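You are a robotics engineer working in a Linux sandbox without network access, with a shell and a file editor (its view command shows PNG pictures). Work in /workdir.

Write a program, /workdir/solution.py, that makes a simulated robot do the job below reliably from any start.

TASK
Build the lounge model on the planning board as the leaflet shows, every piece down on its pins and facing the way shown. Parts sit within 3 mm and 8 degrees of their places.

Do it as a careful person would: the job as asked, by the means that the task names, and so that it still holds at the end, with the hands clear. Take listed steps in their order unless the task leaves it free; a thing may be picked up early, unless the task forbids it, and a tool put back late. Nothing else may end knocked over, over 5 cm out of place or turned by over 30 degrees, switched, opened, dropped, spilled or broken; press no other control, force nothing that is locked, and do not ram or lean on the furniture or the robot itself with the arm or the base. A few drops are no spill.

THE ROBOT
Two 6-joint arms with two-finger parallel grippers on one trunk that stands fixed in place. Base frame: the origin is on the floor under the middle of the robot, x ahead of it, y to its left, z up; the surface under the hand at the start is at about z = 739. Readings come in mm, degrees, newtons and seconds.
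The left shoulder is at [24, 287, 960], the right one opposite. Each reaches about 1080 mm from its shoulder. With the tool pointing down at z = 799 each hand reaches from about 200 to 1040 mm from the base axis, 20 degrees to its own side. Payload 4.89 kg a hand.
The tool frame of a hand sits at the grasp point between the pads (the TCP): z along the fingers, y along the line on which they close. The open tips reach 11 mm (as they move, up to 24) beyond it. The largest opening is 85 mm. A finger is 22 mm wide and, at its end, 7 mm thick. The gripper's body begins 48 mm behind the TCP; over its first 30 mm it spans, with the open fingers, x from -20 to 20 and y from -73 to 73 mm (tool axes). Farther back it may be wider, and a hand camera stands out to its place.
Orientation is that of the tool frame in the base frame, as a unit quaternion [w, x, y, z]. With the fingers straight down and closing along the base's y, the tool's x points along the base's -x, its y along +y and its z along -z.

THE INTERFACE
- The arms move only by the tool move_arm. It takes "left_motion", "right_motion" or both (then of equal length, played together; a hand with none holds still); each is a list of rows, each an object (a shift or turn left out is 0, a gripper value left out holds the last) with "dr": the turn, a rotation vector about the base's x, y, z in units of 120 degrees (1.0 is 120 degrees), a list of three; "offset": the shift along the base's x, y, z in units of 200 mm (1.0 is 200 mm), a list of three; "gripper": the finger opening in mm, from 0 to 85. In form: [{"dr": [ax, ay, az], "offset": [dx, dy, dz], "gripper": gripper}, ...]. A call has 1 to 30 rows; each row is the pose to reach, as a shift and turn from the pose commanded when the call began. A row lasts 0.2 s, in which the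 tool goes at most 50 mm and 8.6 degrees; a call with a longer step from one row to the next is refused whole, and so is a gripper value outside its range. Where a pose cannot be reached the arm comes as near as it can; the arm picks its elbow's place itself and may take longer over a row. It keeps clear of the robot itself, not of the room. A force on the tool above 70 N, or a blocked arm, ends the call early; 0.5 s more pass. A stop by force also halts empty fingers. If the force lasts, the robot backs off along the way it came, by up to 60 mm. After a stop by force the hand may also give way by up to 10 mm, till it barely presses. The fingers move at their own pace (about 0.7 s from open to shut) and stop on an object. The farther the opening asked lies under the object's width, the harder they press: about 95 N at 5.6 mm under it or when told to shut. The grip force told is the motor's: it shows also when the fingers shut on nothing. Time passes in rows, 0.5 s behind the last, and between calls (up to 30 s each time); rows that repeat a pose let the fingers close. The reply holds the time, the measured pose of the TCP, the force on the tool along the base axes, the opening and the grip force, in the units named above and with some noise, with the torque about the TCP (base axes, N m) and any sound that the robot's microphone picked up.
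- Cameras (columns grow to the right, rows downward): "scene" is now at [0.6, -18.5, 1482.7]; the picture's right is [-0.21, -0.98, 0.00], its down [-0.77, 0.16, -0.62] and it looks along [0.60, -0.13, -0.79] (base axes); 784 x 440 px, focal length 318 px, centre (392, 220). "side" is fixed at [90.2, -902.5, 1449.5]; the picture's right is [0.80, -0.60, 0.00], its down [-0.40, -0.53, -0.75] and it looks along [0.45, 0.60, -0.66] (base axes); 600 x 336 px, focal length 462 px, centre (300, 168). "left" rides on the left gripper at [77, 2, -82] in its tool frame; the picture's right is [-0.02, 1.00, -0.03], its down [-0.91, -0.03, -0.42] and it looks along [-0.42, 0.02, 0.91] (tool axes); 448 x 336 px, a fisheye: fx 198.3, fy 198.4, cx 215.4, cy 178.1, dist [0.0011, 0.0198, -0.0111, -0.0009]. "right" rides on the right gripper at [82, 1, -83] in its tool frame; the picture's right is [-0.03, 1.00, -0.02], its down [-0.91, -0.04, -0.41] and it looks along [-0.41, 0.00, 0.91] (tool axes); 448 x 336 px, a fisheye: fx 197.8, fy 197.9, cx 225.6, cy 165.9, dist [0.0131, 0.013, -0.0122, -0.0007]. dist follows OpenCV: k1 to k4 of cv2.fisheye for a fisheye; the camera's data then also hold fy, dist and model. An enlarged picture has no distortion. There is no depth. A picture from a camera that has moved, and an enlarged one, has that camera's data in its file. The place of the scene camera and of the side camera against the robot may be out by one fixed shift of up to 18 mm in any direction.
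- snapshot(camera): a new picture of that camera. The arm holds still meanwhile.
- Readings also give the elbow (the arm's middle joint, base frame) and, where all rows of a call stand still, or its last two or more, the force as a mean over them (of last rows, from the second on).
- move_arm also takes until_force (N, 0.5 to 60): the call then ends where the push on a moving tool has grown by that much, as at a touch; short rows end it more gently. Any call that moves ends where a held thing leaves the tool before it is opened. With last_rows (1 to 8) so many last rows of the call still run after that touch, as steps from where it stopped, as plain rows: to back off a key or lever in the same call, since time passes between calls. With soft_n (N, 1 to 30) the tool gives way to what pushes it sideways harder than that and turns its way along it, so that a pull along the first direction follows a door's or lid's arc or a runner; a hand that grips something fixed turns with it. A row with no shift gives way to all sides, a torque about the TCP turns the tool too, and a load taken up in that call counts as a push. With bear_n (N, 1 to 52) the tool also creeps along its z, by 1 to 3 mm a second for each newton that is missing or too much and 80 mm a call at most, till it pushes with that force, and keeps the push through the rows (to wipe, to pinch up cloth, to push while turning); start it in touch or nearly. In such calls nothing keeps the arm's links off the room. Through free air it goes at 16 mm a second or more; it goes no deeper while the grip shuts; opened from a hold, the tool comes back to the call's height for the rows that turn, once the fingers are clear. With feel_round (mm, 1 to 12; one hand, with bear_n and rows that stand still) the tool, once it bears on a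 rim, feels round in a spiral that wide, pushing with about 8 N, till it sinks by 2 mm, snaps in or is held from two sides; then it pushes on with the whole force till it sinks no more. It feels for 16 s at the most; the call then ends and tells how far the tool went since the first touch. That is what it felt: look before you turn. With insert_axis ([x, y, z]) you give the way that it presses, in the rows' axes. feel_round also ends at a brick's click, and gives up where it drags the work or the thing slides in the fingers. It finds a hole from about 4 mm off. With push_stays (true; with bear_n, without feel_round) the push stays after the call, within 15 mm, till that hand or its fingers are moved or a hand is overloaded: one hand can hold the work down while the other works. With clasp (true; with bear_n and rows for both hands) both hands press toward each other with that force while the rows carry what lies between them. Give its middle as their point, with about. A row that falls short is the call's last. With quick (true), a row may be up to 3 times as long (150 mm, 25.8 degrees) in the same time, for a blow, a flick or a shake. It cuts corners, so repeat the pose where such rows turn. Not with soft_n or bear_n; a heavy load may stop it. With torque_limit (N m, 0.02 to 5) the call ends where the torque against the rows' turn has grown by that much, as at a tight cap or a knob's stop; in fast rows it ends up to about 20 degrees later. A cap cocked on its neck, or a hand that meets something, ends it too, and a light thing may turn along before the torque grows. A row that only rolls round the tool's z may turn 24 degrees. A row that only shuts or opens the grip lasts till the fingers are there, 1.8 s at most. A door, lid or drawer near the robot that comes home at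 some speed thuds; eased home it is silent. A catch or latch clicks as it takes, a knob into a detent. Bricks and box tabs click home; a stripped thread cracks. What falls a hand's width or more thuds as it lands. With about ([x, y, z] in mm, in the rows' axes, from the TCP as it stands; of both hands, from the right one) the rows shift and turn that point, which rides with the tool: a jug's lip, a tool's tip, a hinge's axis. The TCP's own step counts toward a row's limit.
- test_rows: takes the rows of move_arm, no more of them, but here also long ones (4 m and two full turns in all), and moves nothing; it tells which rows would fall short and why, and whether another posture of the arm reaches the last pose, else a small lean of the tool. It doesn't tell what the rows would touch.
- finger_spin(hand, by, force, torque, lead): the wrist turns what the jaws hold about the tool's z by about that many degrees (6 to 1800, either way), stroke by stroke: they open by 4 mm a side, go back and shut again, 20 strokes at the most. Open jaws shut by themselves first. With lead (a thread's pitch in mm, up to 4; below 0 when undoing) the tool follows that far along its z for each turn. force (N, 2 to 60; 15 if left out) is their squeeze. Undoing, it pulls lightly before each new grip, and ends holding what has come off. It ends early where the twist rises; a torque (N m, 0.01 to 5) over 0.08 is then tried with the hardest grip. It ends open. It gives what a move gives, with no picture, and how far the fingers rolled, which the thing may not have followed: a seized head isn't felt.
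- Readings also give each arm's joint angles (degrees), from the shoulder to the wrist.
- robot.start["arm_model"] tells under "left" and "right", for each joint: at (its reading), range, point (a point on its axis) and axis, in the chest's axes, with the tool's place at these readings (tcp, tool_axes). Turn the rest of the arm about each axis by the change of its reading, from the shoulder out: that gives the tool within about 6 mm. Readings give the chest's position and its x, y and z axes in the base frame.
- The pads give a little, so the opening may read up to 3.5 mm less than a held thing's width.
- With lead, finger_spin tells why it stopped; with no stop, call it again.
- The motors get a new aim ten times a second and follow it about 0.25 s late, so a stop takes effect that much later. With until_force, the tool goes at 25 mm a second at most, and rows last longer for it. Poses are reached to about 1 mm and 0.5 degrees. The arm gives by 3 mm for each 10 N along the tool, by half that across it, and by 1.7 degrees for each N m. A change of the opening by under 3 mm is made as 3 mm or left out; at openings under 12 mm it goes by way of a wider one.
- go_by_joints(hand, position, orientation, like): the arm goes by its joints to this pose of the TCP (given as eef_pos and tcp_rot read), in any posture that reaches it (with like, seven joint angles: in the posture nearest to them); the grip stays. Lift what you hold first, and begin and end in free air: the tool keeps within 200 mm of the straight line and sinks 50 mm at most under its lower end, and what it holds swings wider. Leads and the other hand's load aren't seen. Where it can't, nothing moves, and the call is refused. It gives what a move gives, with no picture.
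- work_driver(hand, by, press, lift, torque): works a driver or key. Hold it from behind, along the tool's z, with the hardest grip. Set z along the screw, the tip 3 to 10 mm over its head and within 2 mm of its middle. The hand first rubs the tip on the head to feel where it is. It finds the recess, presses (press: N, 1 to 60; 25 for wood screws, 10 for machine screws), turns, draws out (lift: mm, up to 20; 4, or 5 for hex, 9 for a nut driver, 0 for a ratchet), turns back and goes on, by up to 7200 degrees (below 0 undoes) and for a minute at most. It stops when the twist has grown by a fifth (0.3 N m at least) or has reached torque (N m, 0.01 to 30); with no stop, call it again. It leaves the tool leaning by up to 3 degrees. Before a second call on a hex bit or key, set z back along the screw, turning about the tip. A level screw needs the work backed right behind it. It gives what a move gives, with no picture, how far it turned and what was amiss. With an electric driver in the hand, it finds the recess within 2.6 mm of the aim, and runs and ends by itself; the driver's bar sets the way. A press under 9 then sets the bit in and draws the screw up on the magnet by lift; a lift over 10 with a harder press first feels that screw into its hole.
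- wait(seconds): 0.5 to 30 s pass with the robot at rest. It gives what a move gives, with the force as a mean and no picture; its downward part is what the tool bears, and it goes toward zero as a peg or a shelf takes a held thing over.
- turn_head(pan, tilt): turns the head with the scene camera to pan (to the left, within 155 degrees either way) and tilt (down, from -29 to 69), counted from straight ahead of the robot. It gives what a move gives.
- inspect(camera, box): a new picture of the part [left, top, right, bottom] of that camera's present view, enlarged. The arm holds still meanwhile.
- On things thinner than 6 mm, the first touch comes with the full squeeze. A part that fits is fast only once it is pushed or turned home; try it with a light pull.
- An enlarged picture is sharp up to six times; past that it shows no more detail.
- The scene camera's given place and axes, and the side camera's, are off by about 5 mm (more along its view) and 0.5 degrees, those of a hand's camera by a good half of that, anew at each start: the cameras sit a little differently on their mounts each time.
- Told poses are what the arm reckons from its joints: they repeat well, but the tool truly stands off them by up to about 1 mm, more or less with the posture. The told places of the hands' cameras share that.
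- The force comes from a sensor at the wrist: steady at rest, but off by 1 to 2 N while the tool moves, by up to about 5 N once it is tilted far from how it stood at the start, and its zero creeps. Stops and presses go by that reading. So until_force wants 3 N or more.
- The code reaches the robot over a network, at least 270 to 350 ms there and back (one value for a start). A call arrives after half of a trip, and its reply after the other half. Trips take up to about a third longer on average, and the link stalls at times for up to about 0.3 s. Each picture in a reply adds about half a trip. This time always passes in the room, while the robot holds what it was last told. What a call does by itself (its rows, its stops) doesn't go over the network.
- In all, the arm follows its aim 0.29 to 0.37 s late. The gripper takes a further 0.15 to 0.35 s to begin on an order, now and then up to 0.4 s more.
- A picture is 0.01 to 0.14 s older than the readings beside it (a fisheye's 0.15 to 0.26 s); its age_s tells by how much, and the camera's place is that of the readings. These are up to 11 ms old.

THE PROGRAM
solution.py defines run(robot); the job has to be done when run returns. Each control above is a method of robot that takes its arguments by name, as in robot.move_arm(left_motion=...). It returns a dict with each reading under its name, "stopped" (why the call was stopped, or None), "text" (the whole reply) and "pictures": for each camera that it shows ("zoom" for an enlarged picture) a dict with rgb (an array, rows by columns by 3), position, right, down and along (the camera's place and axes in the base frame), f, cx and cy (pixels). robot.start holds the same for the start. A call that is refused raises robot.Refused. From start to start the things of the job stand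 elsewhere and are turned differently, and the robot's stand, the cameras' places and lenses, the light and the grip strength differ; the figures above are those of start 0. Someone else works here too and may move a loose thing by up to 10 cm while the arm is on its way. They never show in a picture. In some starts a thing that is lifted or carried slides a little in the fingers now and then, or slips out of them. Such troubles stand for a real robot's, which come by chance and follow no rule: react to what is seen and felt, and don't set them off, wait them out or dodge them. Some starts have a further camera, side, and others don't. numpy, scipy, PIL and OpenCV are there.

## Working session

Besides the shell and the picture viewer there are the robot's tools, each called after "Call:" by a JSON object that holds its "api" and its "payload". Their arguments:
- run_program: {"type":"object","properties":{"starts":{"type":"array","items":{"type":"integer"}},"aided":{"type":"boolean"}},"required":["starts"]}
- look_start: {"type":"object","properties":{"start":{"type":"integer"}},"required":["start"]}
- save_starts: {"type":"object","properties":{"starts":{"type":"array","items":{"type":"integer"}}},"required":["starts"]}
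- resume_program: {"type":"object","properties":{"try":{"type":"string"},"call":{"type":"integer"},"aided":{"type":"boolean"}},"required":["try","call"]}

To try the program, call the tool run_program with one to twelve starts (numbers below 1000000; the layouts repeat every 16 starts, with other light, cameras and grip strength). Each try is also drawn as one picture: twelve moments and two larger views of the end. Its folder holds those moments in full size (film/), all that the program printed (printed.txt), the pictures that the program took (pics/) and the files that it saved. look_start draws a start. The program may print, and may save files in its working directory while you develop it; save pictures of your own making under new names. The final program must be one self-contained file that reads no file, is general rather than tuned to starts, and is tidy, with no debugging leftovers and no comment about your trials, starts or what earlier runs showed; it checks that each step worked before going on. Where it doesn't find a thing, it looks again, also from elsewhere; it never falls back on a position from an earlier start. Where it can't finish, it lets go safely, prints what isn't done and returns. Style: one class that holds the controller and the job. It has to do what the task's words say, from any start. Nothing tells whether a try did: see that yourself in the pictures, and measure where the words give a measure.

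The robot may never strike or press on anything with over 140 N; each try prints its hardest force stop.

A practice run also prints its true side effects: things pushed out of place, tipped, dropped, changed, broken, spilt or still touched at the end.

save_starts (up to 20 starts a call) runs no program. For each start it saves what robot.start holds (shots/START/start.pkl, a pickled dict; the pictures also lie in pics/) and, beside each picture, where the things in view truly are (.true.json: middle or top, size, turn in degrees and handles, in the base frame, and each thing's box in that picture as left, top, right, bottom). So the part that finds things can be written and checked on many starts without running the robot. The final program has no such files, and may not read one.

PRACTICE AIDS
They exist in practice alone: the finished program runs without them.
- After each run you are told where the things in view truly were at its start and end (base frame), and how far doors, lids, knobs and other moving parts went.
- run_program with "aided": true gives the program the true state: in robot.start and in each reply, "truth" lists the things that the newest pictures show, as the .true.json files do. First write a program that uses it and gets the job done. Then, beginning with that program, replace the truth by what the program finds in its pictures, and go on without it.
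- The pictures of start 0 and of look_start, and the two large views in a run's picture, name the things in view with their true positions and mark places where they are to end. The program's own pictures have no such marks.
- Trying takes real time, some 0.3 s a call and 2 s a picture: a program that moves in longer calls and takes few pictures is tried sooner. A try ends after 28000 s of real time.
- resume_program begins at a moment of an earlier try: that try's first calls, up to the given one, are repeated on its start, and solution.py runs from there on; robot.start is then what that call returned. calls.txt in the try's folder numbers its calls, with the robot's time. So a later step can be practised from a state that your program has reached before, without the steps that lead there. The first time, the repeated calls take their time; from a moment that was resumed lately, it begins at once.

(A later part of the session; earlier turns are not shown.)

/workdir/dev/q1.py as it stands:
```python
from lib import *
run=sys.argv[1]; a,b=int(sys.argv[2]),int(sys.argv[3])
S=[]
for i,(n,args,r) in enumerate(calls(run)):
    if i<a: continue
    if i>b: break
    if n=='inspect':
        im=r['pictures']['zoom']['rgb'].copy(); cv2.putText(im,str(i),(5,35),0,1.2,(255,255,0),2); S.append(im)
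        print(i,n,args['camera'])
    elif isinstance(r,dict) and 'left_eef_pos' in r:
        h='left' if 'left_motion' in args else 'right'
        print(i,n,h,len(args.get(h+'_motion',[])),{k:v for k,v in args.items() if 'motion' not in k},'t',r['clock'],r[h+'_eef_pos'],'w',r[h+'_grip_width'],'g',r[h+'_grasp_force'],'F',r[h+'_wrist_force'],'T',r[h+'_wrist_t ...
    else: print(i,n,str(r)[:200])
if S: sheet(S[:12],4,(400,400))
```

Call:
{"api": "run_program", "payload": {"starts": [130,131,132,134,135,137,138,139,140,141,142,143]}}

```text
start 130: the program ran to its end; ended at 910 s after 385 calls; force stops 0; side effects: none; picture: runs/011_start130/film.png
truly, at the start (base frame, mm): planning board middle [710.0, 52.0, 747.0], turned -79.0 degrees; model seat middle [450.0, 165.0, 746.0], turned -166.0 degrees; model backrest middle [421.0, -218.0, 743.0], turned 125.0 degrees; model seat middle [729.0, 300.0, 746.0], turned -13.0 degrees; model corner backrest middle [880.0, -281.0, 743.0], turned -147.0 degrees; model backrest middle [508.0, -87.0, 743.0], turned 2.0 degrees; model seat middle [700.0, 453.0, 746.0], turned 39.0 degrees; model backrest middle [538.0, 288.0, 743.0], turned 84.0 degrees; model table top middle [488.0, 514.0, 735.0], turned -45.0 degrees; model seat middle [499.0, 400.0, 746.0], turned -25.0 degrees; model backrest middle [769.0, -200.0, 743.0], turned -94.0 degrees; model corner seat middle [635.0, 345.0, 746.0], turned -30.0 degrees; model lamp stand middle [794.0, -136.0, 768.0], turned -121.0 degrees; model armrest middle [481.0, 36.0, 749.0], turned -98.0 degrees; model armrest middle [815.0, -297.0, 749.0], turned -115.0 degrees; model table frame middle [669.0, -350.0, 745.0], turned -88.0 degrees
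truly, at the end (base frame, mm): planning board middle [710.0, 52.0, 747.0], turned -79.0 degrees; model seat middle [666.0, 167.0, 765.0], turned 11.0 degrees; model backrest middle [790.0, 139.0, 786.0], turned 101.0 degrees; model seat middle [773.0, 136.0, 765.0], turned -79.0 degrees; model corner backrest middle [765.0, 185.0, 786.0], turned -79.0 degrees; model backrest middle [799.0, 90.0, 786.0], turned -80.0 degrees; model seat middle [782.0, 86.0, 765.0], turned -79.0 degrees; model backrest middle [712.0, 193.0, 786.0], turned 11.0 degrees; model table top middle [696.0, 83.0, 777.0], turned -80.0 degrees; model seat middle [715.0, 176.0, 765.0], turned 10.0 degrees; model backrest middle [663.0, 184.0, 786.0], turned -169.0 degrees; model corner seat middle [764.0, 185.0, 765.0], turned -79.0 degrees; model lamp stand middle [592.0, 153.0, 788.0], turned -111.0 degrees; model armrest middle [789.0, 54.0, 768.0], turned -170.0 degrees; model armrest middle [634.0, 160.0, 768.0], turned -79.0 degrees; model table frame middle [696.0, 84.0, 764.0], turned -79.0 degrees
Step 9: the backrest is not where it was; looking again.
built 19
real 893 cpu 127 calls 385

start 131: the program ran to its end; ended at 1531 s after 814 calls; force stops 0; side effects: none; picture: runs/011_start131/film.png
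truly, at the start (base frame, mm): planning board middle [509.0, -134.0, 751.0], turned -2.0 degrees; model seat middle [677.0, 21.0, 749.0], turned -84.0 degrees; model backrest middle [715.0, 188.0, 747.0], turned -142.0 degrees; model seat middle [608.0, 321.0, 749.0], turned -15.0 degrees; model corner backrest middle [922.0, -368.0, 747.0], turned -108.0 degrees; model backrest middle [686.0, -282.0, 747.0], turned 14.0 degrees; model seat middle [679.0, -532.0, 749.0], turned -24.0 degrees; model backrest middle [522.0, -581.0, 747.0], turned -127.0 degrees; model table top middle [765.0, 319.0, 739.0], turned 8.0 degrees; model seat middle [640.0, 107.0, 749.0], turned -168.0 degrees; model backrest middle [637.0, -375.0, 747.0], turned 111.0 degrees; model corner seat middle [817.0, -51.0, 749.0], turned 124.0 degrees; model lamp stand middle [758.0, -32.0, 771.0], turned -7.0 degrees; model armrest middle [745.0, -374.0, 753.0], turned -121.0 degrees; model armrest middle [758.0, -183.0, 753.0], turned -166.0 degrees; model table frame middle [396.0, 220.0, 748.0], turned 0.0 degrees
truly, at the end (base frame, mm): planning board middle [510.0, -134.0, 751.0], turned -2.0 degrees; model seat middle [392.0, -151.0, 768.0], turned 87.0 degrees; model backrest middle [445.0, -40.0, 789.0], turned 178.0 degrees; model seat middle [493.0, -58.0, 768.0], turned -3.0 degrees; model corner backrest middle [396.0, -54.0, 789.0], turned -2.0 degrees; model backrest middle [494.0, -42.0, 789.0], turned -3.0 degrees; model seat middle [445.0, -56.0, 768.0], turned -3.0 degrees; model backrest middle [376.0, -151.0, 789.0], turned -93.0 degrees; model table top middle [477.0, -141.0, 780.0], turned -3.0 degrees; model seat middle [394.0, -102.0, 768.0], turned 87.0 degrees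; model backrest middle [378.0, -101.0, 789.0], turned -93.0 degrees; model corner seat middle [396.0, -54.0, 768.0], turned -2.0 degrees; model lamp stand middle [389.0, -224.0, 790.0], turned -8.0 degrees; model armrest middle [525.0, -60.0, 771.0], turned -92.0 degrees; model armrest middle [391.0, -183.0, 771.0], turned 178.0 degrees; model table frame middle [477.0, -141.0, 767.0], turned -2.0 degrees
Step 16: the sideboard is not where it was; looking again.
built 19
real 1349 cpu 138 calls 814

start 132: the program ran to its end; ended at 4262 s after 2334 calls; force stops 0; side effects: none; picture: runs/011_start132/film.png
truly, at the start (base frame, mm): planning board middle [696.0, 39.0, 747.0], turned -165.0 degrees; model seat middle [860.0, 501.0, 746.0], turned 111.0 degrees; model backrest middle [595.0, -143.0, 743.0], turned 36.0 degrees; model seat middle [769.0, -200.0, 746.0], turned -106.0 degrees; model corner backrest middle [657.0, 292.0, 743.0], turned -111.0 degrees; model backrest middle [503.0, -131.0, 743.0], turned 171.0 degrees; model seat middle [853.0, 247.0, 746.0], turned 58.0 degrees; model backrest middle [963.0, -340.0, 743.0], turned -11.0 degrees; model table top middle [786.0, 302.0, 736.0], turned -123.0 degrees; model seat middle [700.0, 374.0, 746.0], turned 81.0 degrees; model backrest middle [608.0, -222.0, 743.0], turned 98.0 degrees; model corner seat middle [668.0, 527.0, 746.0], turned 91.0 degrees; model lamp stand middle [796.0, -125.0, 768.0], turned -55.0 degrees; model armrest middle [686.0, -368.0, 749.0], turned -173.0 degrees; model armrest middle [700.0, -132.0, 749.0], turned 49.0 degrees; model table frame middle [586.0, 380.0, 745.0], turned 85.0 degrees
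truly, at the end (base frame, mm): planning board middle [696.0, 39.0, 747.0], turned -164.0 degrees; model seat middle [736.0, -27.0, 764.0], turned -163.0 degrees; model backrest middle [595.0, -143.0, 743.0], turned 36.0 degrees; model seat middle [783.0, -15.0, 764.0], turned -164.0 degrees; model corner backrest middle [657.0, 292.0, 743.0], turned -111.0 degrees; model backrest middle [503.0, -131.0, 743.0], turned 171.0 degrees; model seat middle [803.0, 91.0, 764.0], turned -74.0 degrees; model backrest middle [963.0, -340.0, 743.0], turned -11.0 degrees; model table top middle [786.0, 302.0, 736.0], turned -123.0 degrees; model seat middle [815.0, 45.0, 764.0], turned -75.0 degrees; model backrest middle [608.0, -222.0, 743.0], turned 98.0 degrees; model corner seat middle [828.0, -2.0, 764.0], turned -165.0 degrees; model lamp stand middle [796.0, -125.0, 768.0], turned -55.0 degrees; model armrest middle [686.0, -368.0, 749.0], turned -173.0 degrees; model armrest middle [431.0, -1.0, 749.0], turned 60.0 degrees; model table frame middle [586.0, 380.0, 745.0], turned 85.0 degrees
built 5
real 3402 cpu 282 calls 2334

start 134: the program ran to its end; ended at 756 s after 323 calls; force stops 0; side effects: none; picture: runs/011_start134/film.png
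truly, at the start (base frame, mm): planning board middle [625.0, -59.0, 766.0], turned -93.0 degrees; model seat middle [667.0, -490.0, 765.0], turned 70.0 degrees; model backrest middle [433.0, -471.0, 761.0], turned 8.0 degrees; model seat middle [596.0, 225.0, 765.0], turned 149.0 degrees; model corner backrest middle [564.0, -429.0, 761.0], turned 122.0 degrees; model backrest middle [390.0, 229.0, 761.0], turned -120.0 degrees; model seat middle [739.0, 181.0, 765.0], turned 106.0 degrees; model backrest middle [544.0, -535.0, 761.0], turned 130.0 degrees; model table top middle [479.0, 336.0, 753.0], turned 151.0 degrees; model seat middle [742.0, 304.0, 765.0], turned 87.0 degrees; model backrest middle [399.0, 0.0, 761.0], turned 111.0 degrees; model corner seat middle [615.0, 447.0, 765.0], turned -103.0 degrees; model lamp stand middle [424.0, -151.0, 790.0], turned 3.0 degrees; model armrest middle [725.0, -613.0, 768.0], turned -164.0 degrees; model armrest middle [557.0, -370.0, 768.0], turned 68.0 degrees; model table frame middle [304.0, 321.0, 764.0], turned -67.0 degrees
truly, at the end (base frame, mm): planning board middle [625.0, -59.0, 766.0], turned -93.0 degrees; model seat middle [663.0, 74.0, 786.0], turned -3.0 degrees; model backrest middle [664.0, 93.0, 810.0], turned -3.0 degrees; model seat middle [716.0, 16.0, 786.0], turned -93.0 degrees; model corner backrest middle [719.0, 72.0, 810.0], turned -93.0 degrees; model backrest middle [735.0, 15.0, 810.0], turned -93.0 degrees; model seat middle [608.0, 77.0, 786.0], turned -3.0 degrees; model backrest middle [609.0, 96.0, 810.0], turned 177.0 degrees; model table top middle [479.0, 336.0, 753.0], turned 151.0 degrees; model seat middle [713.0, -40.0, 786.0], turned -93.0 degrees; model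 backrest middle [732.0, -41.0, 810.0], turned 87.0 degrees; model corner seat middle [719.0, 72.0, 786.0], turned -93.0 degrees; model lamp stand middle [424.0, -151.0, 790.0], turned 3.0 degrees; model armrest middle [711.0, -77.0, 790.0], turned 177.0 degrees; model armrest middle [570.0, 79.0, 790.0], turned 86.0 degrees; model table frame middle [304.0, 321.0, 764.0], turned -67.0 degrees
Step 13: the right arm fell short; looking again.
Step 13: the right arm fell short; looking again.
Step 13: the right arm fell short; looking again.
Step 13: the right arm fell short; looking again.
Step 13: the right arm fell short; looking again.
Step 13: the right arm fell short; looking again.
built 12
real 792 cpu 140 calls 323

start 135: the program ran to its end; ended at 863 s after 375 calls; force stops 0; side effects: none; picture: runs/011_start135/film.png
truly, at the start (base frame, mm): planning board middle [600.0, -57.0, 761.0], turned 159.0 degrees; model seat middle [956.0, 387.0, 760.0], turned 80.0 degrees; model backrest middle [620.0, -279.0, 756.0], turned -171.0 degrees; model seat middle [626.0, 336.0, 760.0], turned 78.0 degrees; model corner backrest middle [793.0, -481.0, 756.0], turned -8.0 degrees; model backrest middle [497.0, -393.0, 756.0], turned 123.0 degrees; model seat middle [808.0, 159.0, 760.0], turned -151.0 degrees; model backrest middle [421.0, -319.0, 756.0], turned 8.0 degrees; model table top middle [749.0, 459.0, 749.0], turned -162.0 degrees; model seat middle [734.0, 344.0, 760.0], turned 63.0 degrees; model backrest middle [623.0, 204.0, 756.0], turned 111.0 degrees; model corner seat middle [450.0, -476.0, 760.0], turned 151.0 degrees; model lamp stand middle [864.0, -411.0, 784.0], turned -122.0 degrees; model armrest middle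 [846.0, -100.0, 763.0], turned 72.0 degrees; model armrest middle [545.0, -329.0, 763.0], turned 87.0 degrees; model table frame middle [750.0, -323.0, 758.0], turned 128.0 degrees
truly, at the end (base frame, mm): planning board middle [600.0, -57.0, 761.0], turned 159.0 degrees; model seat middle [592.0, -143.0, 780.0], turned 160.0 degrees; model backrest middle [636.0, -179.0, 803.0], turned 160.0 degrees; model seat middle [730.0, -80.0, 780.0], turned -111.0 degrees; model corner backrest middle [692.0, -181.0, 803.0], turned 160.0 degrees; model backrest middle [728.0, -137.0, 803.0], turned -110.0 degrees; model seat middle [642.0, -162.0, 780.0], turned 159.0 degrees; model backrest middle [586.0, -160.0, 803.0], turned -20.0 degrees; model table top middle [637.0, -63.0, 793.0], turned 159.0 degrees; model seat middle [711.0, -131.0, 780.0], turned -111.0 degrees; model backrest middle [747.0, -87.0, 803.0], turned 70.0 degrees; model corner seat middle [692.0, -180.0, 780.0], turned 160.0 degrees; model lamp stand middle [758.0, -5.0, 805.0], turned -108.0 degrees; model armrest middle [742.0, -47.0, 784.0], turned 160.0 degrees; model armrest middle [559.0, -130.0, 784.0], turned 69.0 degrees; model table frame middle [637.0, -63.0, 779.0], turned 160.0 degrees
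built 19
real 881 cpu 115 calls 375

start 137: the program ran to its end; ended at 718 s after 304 calls; force stops 0; side effects: none; picture: runs/011_start137/film.png
truly, at the start (base frame, mm): planning board middle [703.0, -96.0, 756.0], turned -94.0 degrees; model seat middle [514.0, 207.0, 754.0], turned -10.0 degrees; model backrest middle [853.0, -407.0, 751.0], turned 100.0 degrees; model seat middle [518.0, 386.0, 754.0], turned 167.0 degrees; model corner backrest middle [579.0, 193.0, 751.0], turned 171.0 degrees; model backrest middle [598.0, -358.0, 751.0], turned -64.0 degrees; model seat middle [896.0, 222.0, 754.0], turned 129.0 degrees; model backrest middle [348.0, -207.0, 751.0], turned -161.0 degrees; model table top middle [644.0, 399.0, 743.0], turned -107.0 degrees; model seat middle [650.0, 250.0, 754.0], turned -159.0 degrees; model backrest middle [667.0, 129.0, 751.0], turned -75.0 degrees; model corner seat middle [386.0, -137.0, 754.0], turned -120.0 degrees; model lamp stand middle [608.0, -582.0, 778.0], turned -71.0 degrees; model armrest middle [453.0, -292.0, 758.0], turned 127.0 degrees; model armrest middle [461.0, -153.0, 758.0], turned 83.0 degrees; model table frame middle [542.0, -416.0, 753.0], turned 93.0 degrees
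truly, at the end (base frame, mm): planning board middle [703.0, -96.0, 756.0], turned -94.0 degrees; model seat middle [789.0, -26.0, 774.0], turned -94.0 degrees; model backrest middle [689.0, 51.0, 797.0], turned 176.0 degrees; model seat middle [786.0, -79.0, 774.0], turned -94.0 degrees; model corner backrest middle [793.0, 26.0, 797.0], turned -94.0 degrees; model backrest middle [803.0, -80.0, 797.0], turned 86.0 degrees; model seat middle [740.0, 29.0, 774.0], turned -4.0 degrees; model backrest middle [807.0, -27.0, 797.0], turned -94.0 degrees; model table top middle [644.0, 399.0, 743.0], turned -107.0 degrees; model seat middle [688.0, 33.0, 774.0], turned -4.0 degrees; model backrest middle [742.0, 47.0, 797.0], turned -4.0 degrees; model corner seat middle [792.0, 26.0, 774.0], turned -94.0 degrees; model lamp stand middle [608.0, -582.0, 778.0], turned -71.0 degrees; model armrest middle [783.0, -114.0, 778.0], turned 176.0 degrees; model armrest middle [653.0, 35.0, 778.0], turned 86.0 degrees; model table frame middle [542.0, -416.0, 753.0], turned 93.0 degrees
Step 12: the backrest does not sit in its place; looking again.
Step 12: no backrest is to be seen; looking again.
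Step 12: no backrest is to be seen; looking again.
Step 12: no backrest is to be seen; looking again.
Step 12: no backrest is to be seen; looking again.
Step 12: no backrest is to be seen; looking again.
built 11
real 798 cpu 170 calls 304

start 138: the program ran to its end; ended at 830 s after 364 calls; force stops 0; side effects: none; picture: runs/011_start138/film.png
truly, at the start (base frame, mm): planning board middle [726.0, -141.0, 748.0], turned -87.0 degrees; model seat middle [834.0, -454.0, 747.0], turned 152.0 degrees; model backrest middle [465.0, -540.0, 744.0], turned -56.0 degrees; model seat middle [498.0, 166.0, 747.0], turned -99.0 degrees; model corner backrest middle [874.0, 104.0, 744.0], turned 75.0 degrees; model backrest middle [614.0, -596.0, 744.0], turned -108.0 degrees; model seat middle [945.0, 189.0, 747.0], turned 55.0 degrees; model backrest middle [836.0, -605.0, 744.0], turned -48.0 degrees; model table top middle [640.0, 105.0, 737.0], turned 97.0 degrees; model seat middle [811.0, 180.0, 747.0], turned -34.0 degrees; model backrest middle [756.0, -645.0, 744.0], turned -77.0 degrees; model corner seat middle [683.0, 320.0, 747.0], turned -60.0 degrees; model lamp stand middle [400.0, -410.0, 770.0], turned 112.0 degrees; model armrest middle [790.0, 99.0, 750.0], turned -101.0 degrees; model armrest middle [483.0, -222.0, 750.0], turned -8.0 degrees; model table frame middle [524.0, -69.0, 746.0], turned -10.0 degrees
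truly, at the end (base frame, mm): planning board middle [726.0, -141.0, 748.0], turned -87.0 degrees; model seat middle [803.0, -115.0, 767.0], turned -87.0 degrees; model backrest middle [696.0, -3.0, 788.0], turned 3.0 degrees; model seat middle [747.0, -17.0, 767.0], turned 3.0 degrees; model corner backrest middle [798.0, -15.0, 788.0], turned -87.0 degrees; model backrest middle [747.0, 0.0, 788.0], turned 3.0 degrees; model seat middle [696.0, -20.0, 767.0], turned 3.0 degrees; model backrest middle [818.0, -64.0, 788.0], turned 93.0 degrees; model table top middle [716.0, -107.0, 779.0], turned 93.0 degrees; model seat middle [800.0, -65.0, 767.0], turned -87.0 degrees; model backrest middle [820.0, -115.0, 788.0], turned 93.0 degrees; model corner seat middle [798.0, -15.0, 767.0], turned -87.0 degrees; model lamp stand middle [620.0, -24.0, 790.0], turned 151.0 degrees; model armrest middle [663.0, -22.0, 770.0], turned -87.0 degrees; model armrest middle [805.0, -149.0, 770.0], turned 3.0 degrees; model table frame middle [716.0, -107.0, 766.0], turned -87.0 degrees
built 19
real 831 cpu 108 calls 364

start 139: the program ran to its end; ended at 828 s after 364 calls; force stops 0; side effects: none; picture: runs/011_start139/film.png
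truly, at the start (base frame, mm): planning board middle [763.0, -78.0, 760.0], turned -83.0 degrees; model seat middle [748.0, 193.0, 758.0], turned -107.0 degrees; model backrest middle [814.0, -345.0, 755.0], turned -114.0 degrees; model seat middle [440.0, 207.0, 758.0], turned -133.0 degrees; model corner backrest middle [770.0, 387.0, 755.0], turned -117.0 degrees; model backrest middle [528.0, -208.0, 755.0], turned -48.0 degrees; model seat middle [583.0, 411.0, 758.0], turned 163.0 degrees; model backrest middle [547.0, -9.0, 755.0], turned 45.0 degrees; model table top middle [520.0, 291.0, 747.0], turned -15.0 degrees; model seat middle [644.0, -451.0, 758.0], turned 63.0 degrees; model backrest middle [920.0, -318.0, 755.0], turned -63.0 degrees; model corner seat middle [849.0, 171.0, 758.0], turned 104.0 degrees; model lamp stand middle [469.0, -311.0, 783.0], turned -150.0 degrees; model armrest middle [748.0, -454.0, 762.0], turned 112.0 degrees; model armrest middle [825.0, -483.0, 762.0], turned 11.0 degrees; model table frame middle [537.0, -490.0, 757.0], turned 140.0 degrees
truly, at the end (base frame, mm): planning board middle [763.0, -78.0, 760.0], turned -83.0 degrees; model seat middle [777.0, 56.0, 779.0], turned 7.0 degrees; model backrest middle [721.0, 68.0, 802.0], turned -173.0 degrees; model seat middle [837.0, 10.0, 779.0], turned -83.0 degrees; model corner backrest middle [831.0, 64.0, 802.0], turned -83.0 degrees; model backrest middle [856.0, 12.0, 802.0], turned -83.0 degrees; model seat middle [723.0, 50.0, 779.0], turned 7.0 degrees; model backrest middle [862.0, -42.0, 802.0], turned 97.0 degrees; model table top middle [751.0, -43.0, 792.0], turned -83.0 degrees; model seat middle [844.0, -44.0, 779.0], turned -83.0 degrees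; model backrest middle [774.0, 75.0, 802.0], turned 7.0 degrees; model corner seat middle [830.0, 63.0, 779.0], turned -83.0 degrees; model lamp stand middle [641.0, 40.0, 804.0], turned -125.0 degrees; model armrest middle [686.0, 46.0, 783.0], turned 97.0 degrees; model armrest middle [848.0, -80.0, 783.0], turned 7.0 degrees; model table frame middle [750.0, -42.0, 778.0], turned 97.0 degrees
built 19
real 813 cpu 111 calls 364

start 140: the program ran to its end; ended at 888 s after 378 calls; force stops 0; side effects: none; picture: runs/011_start140/film.png
truly, at the start (base frame, mm): planning board middle [700.0, -61.0, 764.0], turned -78.0 degrees; model seat middle [716.0, 179.0, 762.0], turned 119.0 degrees; model backrest middle [788.0, -429.0, 759.0], turned -3.0 degrees; model seat middle [502.0, 167.0, 762.0], turned 170.0 degrees; model corner backrest middle [470.0, 104.0, 759.0], turned 160.0 degrees; model backrest middle [649.0, -384.0, 759.0], turned 50.0 degrees; model seat middle [606.0, -344.0, 762.0], turned 180.0 degrees; model backrest middle [470.0, -479.0, 759.0], turned -178.0 degrees; model table top middle [587.0, 180.0, 752.0], turned 86.0 degrees; model seat middle [811.0, -347.0, 762.0], turned 102.0 degrees; model backrest middle [654.0, -483.0, 759.0], turned -70.0 degrees; model corner seat middle [861.0, 173.0, 762.0], turned -160.0 degrees; model lamp stand middle [788.0, -508.0, 787.0], turned -178.0 degrees; model armrest middle [371.0, -395.0, 766.0], turned 28.0 degrees; model armrest middle [532.0, -115.0, 766.0], turned -58.0 degrees; model table frame middle [806.0, 415.0, 761.0], turned -126.0 degrees
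truly, at the end (base frame, mm): planning board middle [700.0, -60.0, 764.0], turned -78.0 degrees; model seat middle [703.0, 71.0, 783.0], turned 12.0 degrees; model backrest middle [700.0, 89.0, 806.0], turned 12.0 degrees; model seat middle [651.0, 61.0, 783.0], turned 12.0 degrees; model corner backrest middle [755.0, 82.0, 806.0], turned -78.0 degrees; model backrest middle [794.0, -18.0, 806.0], turned 102.0 degrees; model seat middle [766.0, 31.0, 783.0], turned -78.0 degrees; model backrest middle [647.0, 78.0, 806.0], turned -168.0 degrees; model table top middle [686.0, -27.0, 796.0], turned 102.0 degrees; model seat middle [777.0, -21.0, 783.0], turned -78.0 degrees; model backrest middle [784.0, 35.0, 806.0], turned 102.0 degrees; model corner seat middle [755.0, 82.0, 783.0], turned -78.0 degrees; model lamp stand middle [572.0, 44.0, 807.0], turned -131.0 degrees; model armrest middle [616.0, 53.0, 787.0], turned 102.0 degrees; model armrest middle [784.0, -56.0, 787.0], turned 12.0 degrees; model table frame middle [685.0, -27.0, 782.0], turned -78.0 degrees
Step 2: the seat is not where it was; looking again.
built 19
real 898 cpu 137 calls 378

start 141: the program ran to its end; ended at 858 s after 359 calls; force stops 0; side effects: none; picture: runs/011_start141/film.png
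truly, at the start (base frame, mm): planning board middle [631.0, -40.0, 766.0], turned -110.0 degrees; model seat middle [765.0, 201.0, 764.0], turned -16.0 degrees; model backrest middle [654.0, -385.0, 761.0], turned -142.0 degrees; model seat middle [367.0, 35.0, 764.0], turned 82.0 degrees; model corner backrest middle [513.0, -561.0, 761.0], turned -165.0 degrees; model backrest middle [741.0, -280.0, 761.0], turned -5.0 degrees; model seat middle [776.0, 288.0, 764.0], turned 0.0 degrees; model backrest middle [736.0, -415.0, 761.0], turned 100.0 degrees; model table top middle [488.0, 185.0, 754.0], turned -125.0 degrees; model seat middle [858.0, -387.0, 764.0], turned 75.0 degrees; model backrest middle [631.0, 302.0, 761.0], turned -69.0 degrees; model corner seat middle [713.0, 450.0, 764.0], turned -175.0 degrees; model lamp stand middle [513.0, -358.0, 788.0], turned -31.0 degrees; model armrest middle [701.0, -578.0, 768.0], turned 99.0 degrees; model armrest middle [410.0, -61.0, 768.0], turned 145.0 degrees; model table frame middle [491.0, 287.0, 763.0], turned 45.0 degrees
truly, at the end (base frame, mm): planning board middle [631.0, -40.0, 766.0], turned -110.0 degrees; model seat middle [717.0, -47.0, 785.0], turned -110.0 degrees; model backrest middle [733.0, -53.0, 807.0], turned -110.0 degrees; model seat middle [703.0, 71.0, 785.0], turned -20.0 degrees; model corner backrest middle [753.0, 53.0, 807.0], turned -110.0 degrees; model backrest middle [751.0, -4.0, 807.0], turned 70.0 degrees; model seat middle [735.0, 3.0, 785.0], turned -111.0 degrees; model backrest middle [660.0, 105.0, 807.0], turned 160.0 degrees; model table top middle [636.0, -3.0, 798.0], turned -110.0 degrees; model seat middle [653.0, 89.0, 785.0], turned -20.0 degrees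; model backrest middle [709.0, 88.0, 807.0], turned -20.0 degrees; model corner seat middle [753.0, 52.0, 785.0], turned -110.0 degrees; model lamp stand middle [578.0, 117.0, 809.0], turned 18.0 degrees; model armrest middle [621.0, 101.0, 788.0], turned -110.0 degrees; model armrest middle [704.0, -80.0, 788.0], turned 160.0 degrees; model table frame middle [636.0, -3.0, 784.0], turned 70.0 degrees
built 19
real 895 cpu 136 calls 359

start 142: the program ran to its end; ended at 876 s after 365 calls; force stops 0; side effects: none; picture: runs/011_start142/film.png
truly, at the start (base frame, mm): planning board middle [824.0, -123.0, 757.0], turned -105.0 degrees; model seat middle [672.0, 294.0, 755.0], turned 109.0 degrees; model backrest middle [738.0, -466.0, 752.0], turned 64.0 degrees; model seat middle [809.0, -362.0, 755.0], turned 148.0 degrees; model corner backrest middle [946.0, 61.0, 752.0], turned -48.0 degrees; model backrest middle [728.0, -343.0, 752.0], turned 69.0 degrees; model seat middle [797.0, 292.0, 755.0], turned 102.0 degrees; model backrest middle [858.0, 372.0, 752.0], turned -136.0 degrees; model table top middle [812.0, 188.0, 744.0], turned -28.0 degrees; model seat middle [669.0, 34.0, 755.0], turned -155.0 degrees; model backrest middle [916.0, -540.0, 752.0], turned 170.0 degrees; model corner seat middle [844.0, -473.0, 755.0], turned 76.0 degrees; model lamp stand middle [572.0, -358.0, 779.0], turned 62.0 degrees; model armrest middle [616.0, -171.0, 759.0], turned -55.0 degrees; model armrest middle [552.0, -512.0, 759.0], turned -89.0 degrees; model table frame middle [613.0, -399.0, 754.0], turned 170.0 degrees
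truly, at the end (base frame, mm): planning board middle [824.0, -123.0, 757.0], turned -105.0 degrees; model seat middle [833.0, 4.0, 775.0], turned -15.0 degrees; model backrest middle [838.0, 21.0, 797.0], turned -15.0 degrees; model seat middle [907.0, -123.0, 775.0], turned -105.0 degrees; model corner backrest middle [934.0, -22.0, 797.0], turned -104.0 degrees; model backrest middle [924.0, -127.0, 797.0], turned 75.0 degrees; model seat middle [883.0, -9.0, 775.0], turned -15.0 degrees; model backrest middle [888.0, 8.0, 797.0], turned 165.0 degrees; model table top middle [824.0, -87.0, 788.0], turned -105.0 degrees; model seat middle [921.0, -72.0, 775.0], turned -105.0 degrees; model backrest middle [938.0, -77.0, 797.0], turned -105.0 degrees; model corner seat middle [934.0, -22.0, 775.0], turned -105.0 degrees; model lamp stand middle [758.0, 24.0, 799.0], turned 83.0 degrees; model armrest middle [800.0, 13.0, 779.0], turned 75.0 degrees; model armrest middle [899.0, -156.0, 779.0], turned -15.0 degrees; model table frame middle [825.0, -88.0, 774.0], turned -105.0 degrees
built 19
real 834 cpu 111 calls 365

start 143: the program ran to its end; ended at 546 s after 234 calls; force stops 0; side effects: none; picture: runs/011_start143/film.png
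truly, at the start (base frame, mm): planning board middle [773.0, -63.0, 754.0], turned -91.0 degrees; model seat middle [666.0, 394.0, 753.0], turned -142.0 degrees; model backrest middle [597.0, -484.0, 750.0], turned -136.0 degrees; model seat middle [557.0, 278.0, 753.0], turned 144.0 degrees; model corner backrest middle [714.0, 146.0, 750.0], turned -169.0 degrees; model backrest middle [664.0, -471.0, 750.0], turned -24.0 degrees; model seat middle [756.0, 230.0, 753.0], turned 174.0 degrees; model backrest middle [553.0, -532.0, 750.0], turned -112.0 degrees; model table top middle [886.0, 269.0, 743.0], turned -13.0 degrees; model seat middle [653.0, 265.0, 753.0], turned 60.0 degrees; model backrest middle [833.0, -344.0, 750.0], turned 33.0 degrees; model corner seat middle [472.0, 96.0, 753.0], turned -100.0 degrees; model lamp stand middle [885.0, -615.0, 775.0], turned -127.0 degrees; model armrest middle [898.0, 409.0, 756.0], turned -120.0 degrees; model armrest middle [713.0, -353.0, 756.0], turned 119.0 degrees; model table frame middle [528.0, -238.0, 752.0], turned -127.0 degrees
truly, at the end (base frame, mm): planning board middle [773.0, -63.0, 754.0], turned -91.0 degrees; model seat middle [801.0, 53.0, 771.0], turned -1.0 degrees; model backrest middle [597.0, -484.0, 750.0], turned -136.0 degrees; model seat middle [848.0, -43.0, 771.0], turned -92.0 degrees; model corner backrest middle [714.0, 146.0, 750.0], turned -169.0 degrees; model backrest middle [664.0, -471.0, 750.0], turned -24.0 degrees; model seat middle [752.0, 54.0, 771.0], turned -1.0 degrees; model backrest middle [553.0, -532.0, 750.0], turned -112.0 degrees; model table top middle [886.0, 269.0, 743.0], turned -13.0 degrees; model seat middle [849.0, 4.0, 771.0], turned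 -91.0 degrees; model backrest middle [833.0, -344.0, 750.0], turned 33.0 degrees; model corner seat middle [849.0, 52.0, 771.0], turned -91.0 degrees; model lamp stand middle [885.0, -615.0, 775.0], turned -127.0 degrees; model armrest middle [848.0, -76.0, 775.0], turned 179.0 degrees; model armrest middle [780.0, -123.0, 764.0], turned 154.0 degrees; model table frame middle [528.0, -238.0, 752.0], turned -127.0 degrees
Step 2: the seat is not where it was; looking again.
Step 6: the armrest slipped out of the fingers; looking again.
Step 7: no armrest is to be seen; looking again.
Step 7: no armrest is to be seen; looking again.
Step 7: no armrest is to be seen; looking again.
Step 7: no armrest is to be seen; looking again.
built 6
real 635 cpu 132 calls 234
```

```bash
cd /workdir && mkdir -p bak/src_011 && cp src/* bak/src_011/
cat > dev/sum.sh <<'E'
#!/bin/bash
# sum.sh RUNNO [START..]: steps that were not plain
n=$1; shift
for d in /workdir/runs/${n}_start*; do s=${d##*start}; if [ $# -gt 0 ] && [[ ! " $* " =~ " $s " ]]; then continue; fi
python3 - $d <<'P'
import sys,re
d=sys.argv[1]; out=[]
for l in open(d+'/notes.txt'):
    w=l.split()
    if len(w)<2: continue
    if w[1]=='PLAN':
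        m=re.search(r'PLAN (\d+) (.*?) \[.*?\] (\w+) (\S+) (\w+).*lean (\S+)',l); out.append(['@%s #%s %s %s c%s l%d%s'%(w[0],m[1],m[2],m[3][0],m[4],float(m[6]),'' if m[5]=='True' else ' via')])
    elif w[1]=='pushed': out[-1].append(float(re.search(r'\] (\S+)',l)[1]))
    elif w[1]=='TROUBLE':
        if not out: out.append(['start'])
        out[-1].append('!'+' '.join(w[2:])[-28:])
odd=[' '.join('%.1f'%x if isinstance(x,float) else x for x in o) for o in out if not(len(o)==2 and isinstance(o[1],float) and abs(o[1])<1.2)]
print(d.split('start')[-1],':',' | '.join(odd)[:1100])
P
done
E
chmod +x dev/sum.sh; dev/sum.sh 011; for s in 131 132 137; do grep " board \[" runs/011_start$s/notes.txt | head -2;  grep " grip " runs/011_start$s/notes.txt | head -3; done
```

```text
130 : @110 #2 seat l c0.08 l0 4.5 16.2 -0.3 | @206 #8 backrest l c0.07 l0 !backrest is not where it was | @334 #16 armchair r c0.05 l0 4.1 -0.4
131 : @82 #0 corner seat l c0.58 l0 5.4 0.6 | @117 #2 seat l c0.02 l0 3.9 | @161 #5 armrest r c2.91 l0 11.2 11.4 11.3 11.5 11.0 | @204 #5 armrest r c2.90 l0 10.7 14.8 14.0 15.3 10.7 | @246 #5 armrest r c2.90 l0 12.0 11.4 11.2 11.8 11.8 | @288 #5 armrest r c2.90 l0 11.5 11.3 11.6 12.1 11.3 | @330 #5 armrest r c2.90 l0 10.7 11.1 11.3 11.3 11.0 | @372 #5 armrest r c2.90 l0 11.4 11.2 11.3 11.4 11.2 | @414 #5 armrest r c2.90 l0 11.3 11.5 11.2 11.4 11.6 | @456 #5 armrest r c2.90 l0 11.4 12.8 13.5 13.3 10.5 | @498 #5 armrest r c2.90 l0 10.9 10.9 11.4 11.3 11.3 | @540 #5 armrest r c2.90 l0 10.2 10.1 10.4 11.2 11.4 | @582 #5 armrest r c2.90 l0 10.6 15.6 10.7 | @707 #13 table top l c3.57 l0 5.8 0.1 | @742 #15 sideboard r c0.01 l0 | @744 #15 sideboard r c0.64 l0 !ideboard is not where it was
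132 : @155 #5 armrest l c2.91 l0 10.2 10.3 11.4 10.4 10.7 | @197 #5 armrest l c2.91 l0 9.7 10.0 9.8 9.9 10.0 | @239 #5 armrest l c2.91 l0 10.3 10.5 10.2 10.7 10.4 | @281 #5 armrest l c2.91 l0 10.0 10.2 22.9 10.5 10.8 | @322 #5 armrest l c2.91 l0 10.6 9.7 10.6 10.8 10.9 | @364 #5 armrest l c2.91 l0 9.9 11.0 11.1 10.4 10.2 | @406 #5 armrest l c2.91 l0 10.3 10.9 11.0 10.8 10.9 | @448 #5 armrest l c2.91 l0 10.6 10.7 11.1 10.7 11.4 | @490 #5 armrest l c2.91 l0 10.3 11.0 10.7 10.6 10.4 | @532 #5 armrest l c2.91 l0 10.1 9.9 10.7 10.3 10.7 | @574 #5 armrest l c2.91 l0 10.3 10.0 11.1 10.9 10.6 | @616 #5 armrest l c2.91 l0 9.7 9.8 10.9 10.0 10.0 | @658 #5 armrest l c2.91 l0 10.2 10.2 11.0 10.4 10.5 | @700 #5 armrest l c2.91 l0 10.0 9.9 10.8 10.3 10.1 | @742 #5 armrest l c2.91 l0 10.2 10.3 10.8 10.5 10.1 | @784 #5 armrest l c2.91 l0 10.3 10.4 10.7 10.3 10.4 | @826 #5 armrest l c2.91 l0 10.1 10.9 10.2 11.0 9.8 | @868 #5 armrest l c2.91 l0 10.3 10.1 10.2 10.8 10.4 | @910 #5 armrest l c2.91 l0 10.4 10.6 23.0 10.9 10.4 | @951 #5 armrest l c2.91 l0 10.3 10.9 10.8 10.6 10.2 | @993 #5 armrest l c2.91 l0 10.
134 : @260 #12 table frame r c0.04 l0 !the right arm fell short | @270 #12 table frame r c0.04 l0 !the right arm fell short | @280 #12 table frame r c0.04 l0 !the right arm fell short | @290 #12 table frame r c0.04 l0 !the right arm fell short | @301 #12 table frame r c0.04 l0 !the right arm fell short | @311 #12 table frame r c0.04 l0 !the right arm fell short
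135 : @312 #16 armchair r c0.09 l0 7.4 0.2 | @332 #17 lamp stand r c0.13 l0 14.4 -0.0 | @352 #18 lamp shade l c0.82 l0 12.6 0.2
137 : @110 #2 seat l c0.21 l0 7.0 | @139 #4 seat l c5.32 l0 via | @251 #11 backrest r c0.68 l15 2.8 !st does not sit in its place !no backrest is to be seen !no backrest is to be seen !no backrest is to be seen !no backrest is to be seen !no backrest is to be seen
138 : @269 #13 table top l c3.09 l0 5.7 -0.4
139 : @270 #13 table top l c2.52 l0 7.2 0.8
140 : @96 #1 seat r c0.10 l0 !the seat is not where it was | @282 #13 table top r c3.00 l0 5.9 0.0
141 : @284 #14 pouffe r c0.72 l0 4.8
142 : @270 #13 table top l c3.96 l0 6.0 0.4
143 : @96 #1 seat l c0.14 l0 !the seat is not where it was | @152 #4 seat l c1.06 l0 5.2 15.7 0.2 | @177 #5 armrest r c2.93 l0 !t slipped out of the fingers | @194 #5 armrest l c3.60 l15 1.4 !no armrest is to be seen !no armrest is to be seen !no armrest is to be seen !no armrest is to be seen
75 board [ 510.14 -134.47  753.67] -2.40 735.00 317.49 [0.83 1.   0.86 1.   1.   0.81 0.98 1.   0.99 1.   1.   1.   1.  ]
82 track board [ 0.12 -0.09] -0.01 0.87 689
88 grip 46.80 46.69 69.2 [-0.44  0.23  0.21]
109 grip 46.80 46.69 69.4 [ 0.73 -0.14  0.41]
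124 grip 46.80 46.69 69.4 [-0.    0.49  0.91]
75 board [695.41  39.22 749.82] -164.52 731.13 317.73 [0.89 1.   0.92 1.   0.92 0.83 1.   1.   0.99 1.   1.   0.82 1.  ]
82 track board [ 0.72 -3.08] -0.02 0.97 658
88 grip 46.50 46.73 91.8 [-0.42 -0.07  0.87]
103 grip 46.50 46.73 92.3 [ 0.21  0.34 -0.04]
118 grip 46.50 46.73 91.3 [ 0.16 -0.32 -0.34]
75 board [701.97 -95.64 759.46] -93.95 739.09 346.22 [0.9  1.   1.   1.   1.   0.91 1.   1.   1.   1.   1.   1.   1.  ]
82 track board [ 2.86 -0.21] 0.01 0.91 718
88 grip 50.90 50.91 39.5 [-0.04 -0.71  0.64]
102 grip 50.90 50.91 39.6 [0.64 0.06 0.44]
116 grip 50.90 50.91 39.4 [-0.   -0.18  0.44]
```

```bash
cd /workdir && awk '$1>=155 && $1<=200' runs/011_start132/notes.txt | grep -v route | cut -c1-150; grep -h "PLAN [56]" runs/011_start1{30,34,35,37,38,39,40,41,42,43}/notes.txt; cd dev; python3 q1.py 011_start132 156 176 | cut -c1-170
```

```text
155 track board [-0.    0.49] -0.09 0.91 405
155 placed seat [-0.12  0.34] 0.89
155 PLAN 5 armrest [ 698.39 -132.55] left 2.91 True w 46.73 contact 330 lean 0.00
157 look armrest [1.33 0.83] 0.72 0.81 0.63 1.31
159 look armrest [ 0.16 -0.11] -0.02 0.71 1.31 1.84
161 grip 46.50 46.73 91.4 [0.43 0.78 0.32]
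164 track board [ 0.72 -0.09] 0.05 0.89 265
166 pushed [0. 0.] 10.21 [ -0.04  -0.14 -10.21] [ 0.48  0.14 -1.2 ] True
167 held [ 0.87 -0.01 -0.97] -0.87 0.88
170 track board [-0.12  0.24] 0.02 0.88 265
172 pushed [1.5 0. ] 10.31 [ -0.59  -0.23 -10.31] [ 0.43 -0.08 -1.2 ] True
173 held [ 0.87 -0.1  -1.05] -1.29 0.90
176 track board [-0.16 -0.08] -0.00 0.89 258
178 pushed [-1.5  0. ] 11.41 [ -0.65  -0.27 -11.41] [ 0.96  0.68 -2.5 ] True
179 held [-0.1  -0.13  0.01] -0.12 0.89
182 track board [0.14 0.  ] -0.01 0.87 261
184 pushed [0.  1.5] 10.41 [ -0.34  -0.33 -10.41] [ 0.58 -2.45 -1.37] True
185 held [-0.14 -0.14 -0.13] -0.25 0.91
188 track board [-0.08 -0.17] -0.01 0.88 257
190 pushed [ 0.  -1.5] 10.71 [ -0.18  -0.12 -10.71] [-0.19 -0.45 -1.5 ] True
191 held [-0.1   0.16  0.27] 0.00 0.87
197 PLAN 5 armrest [430.   0.] left 2.91 True w 46.73 contact 330 lean 0.00
199 look armrest [-0.26  0.01] -0.16 0.81 1.84 2.52
163 PLAN 5 armrest [479.53  36.3 ] right 2.64 True w 15.44 contact 154 lean 0.00
178 PLAN 6 armrest [ 815.11 -295.39] right 2.74 True w 15.44 contact 154 lean 0.00
157 PLAN 5 armrest [ 723.12 -614.49] right 1.90 True w 17.31 contact 198 lean 0.00
172 PLAN 6 armrest [ 554.8  -370.21] left 1.91 True w 54.08 contact 222 lean 15.00
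155 PLAN 5 armrest [ 546.02 -329.89] left 1.99 True w 16.51 contact 198 lean 0.00
169 PLAN 6 armrest [ 846.7  -100.32] right 2.17 True w 51.59 contact 153 lean 0.00
165 PLAN 5 armrest [ 449.43 -291.09] right 2.21 True w 16.29 contact 176 lean 0.00
180 PLAN 6 armrest [ 458.18 -153.15] right 2.29 True w 16.29 contact 176 lean 0.00
154 PLAN 5 armrest [ 480.13 -222.22] right 2.17 True w 15.69 contact 176 lean 0.00
169 PLAN 6 armrest [790.84  99.87] right 2.30 True w 15.69 contact 176 lean 0.00
155 PLAN 5 armrest [ 825.05 -484.25] right 2.17 True w 16.88 contact 176 lean 0.00
170 PLAN 6 armrest [ 748.47 -454.51] right 2.12 True w 52.74 contact 210 lean 15.00
165 PLAN 5 armrest [ 529.89 -115.12] left 1.90 True w 16.43 contact 198 lean 0.00
180 PLAN 6 armrest [ 367.72 -394.42] right 1.99 True w 16.43 contact 198 lean 0.00
153 PLAN 5 armrest [406.94 -61.15] left 1.87 True w 16.41 contact 198 lean 0.00
168 PLAN 6 armrest [ 701.5  -581.31] right 1.94 True w 16.41 contact 198 lean 0.00
153 PLAN 5 armrest [ 549.07 -510.43] right 2.23 True w 16.11 contact 176 lean 0.00
168 PLAN 6 armrest [ 613.37 -170.26] right 2.28 True w 16.11 contact 176 lean 0.00
177 PLAN 5 armrest [ 710.77 -353.78] right 2.93 True w 14.93 contact 154 lean 0.00
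194 PLAN 5 armrest [900.66 408.51] left 3.60 True w 46.67 contact 329 lean 15.00
156 move_arm left 10 {} t 348.8 [698.4, -132.5, 844.1] w 55.2 g 0.1 F [-0.2, 0.4, 0.2] T [-0.02, -0.03, 0.02] 
157 inspect left
158 move_arm left 4 {} t 351.0 [699.4, -131.4, 795.1] w 54.9 g 0.1 F [0.0, 0.6, 0.5] T [-0.07, -0.01, 0.01] 
159 inspect left
160 move_arm left 8 {'until_force': 5} t 354.1 [699.7, -132.6, 764.1] w 55.2 g 0.0 F [0.2, -0.3, 0.2] T [0.05, 0.02, 0.03] 
161 move_arm left 3 {} t 356.4 [699.7, -132.7, 764.5] w 46.5 g 91.4 F [0.6, 0.3, 0.7] T [-0.03, 0.03, 0.01] 
162 move_arm left 6 {} t 358.6 [699.8, -132.3, 824.0] w 46.5 g 92.1 F [0.0, -0.5, -0.9] T [0.08, -0.02, -0.01] 
163 move_arm left 11 {} t 361.8 [704.3, -35.9, 833.1] w 46.5 g 91.7 F [0.1, -0.3, -0.6] T [0.04, 0.0, 0.01] 
164 inspect left
165 move_arm left 8 {'until_force': 6} t 365.0 [705.2, -36.0, 798.1] w 46.5 g 91.7 F [-0.3, -0.1, 0.0] T [0.02, -0.05, 0.03] 
166 move_arm left 11 {'until_force': 8} t 367.1 [705.1, -35.9, 793.4] w 46.5 g 92.0 F [-0.5, 0.0, 1.2] T [0.04, -0.08, 0.03] stopped in row 6 (left hand): the force 
167 inspect left
168 move_arm left 4 {} t 369.4 [705.2, -34.8, 832.8] w 46.5 g 92.3 F [-0.1, 0.1, -0.7] T [0.0, -0.02, -0.01] 
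169 move_arm left 4 {} t 371.2 [703.2, -36.7, 833.6] w 46.5 g 91.7 F [0.0, 0.3, -0.8] T [-0.02, 0.0, 0.01] 
170 inspect left
171 move_arm left 8 {'until_force': 6} t 374.4 [703.8, -36.1, 797.1] w 46.5 g 92.1 F [0.1, 0.1, 0.2] T [0.02, 0.0, 0.01] 
172 move_arm left 10 {'until_force': 8} t 376.5 [704.1, -36.0, 793.5] w 46.5 g 91.7 F [-0.4, -0.2, 1.2] T [0.04, -0.02, 0.04] stopped in row 6 (left hand): the force 
173 inspect left
174 move_arm left 4 {} t 378.8 [703.3, -35.9, 832.9] w 46.5 g 92.0 F [-0.7, -0.1, -0.4] T [0.03, -0.1, 0.02] 
175 move_arm left 4 {} t 380.5 [706.2, -35.1, 833.1] w 46.5 g 92.2 F [-0.8, -0.4, -0.1] T [0.07, -0.14, 0.01] 
176 inspect left
```

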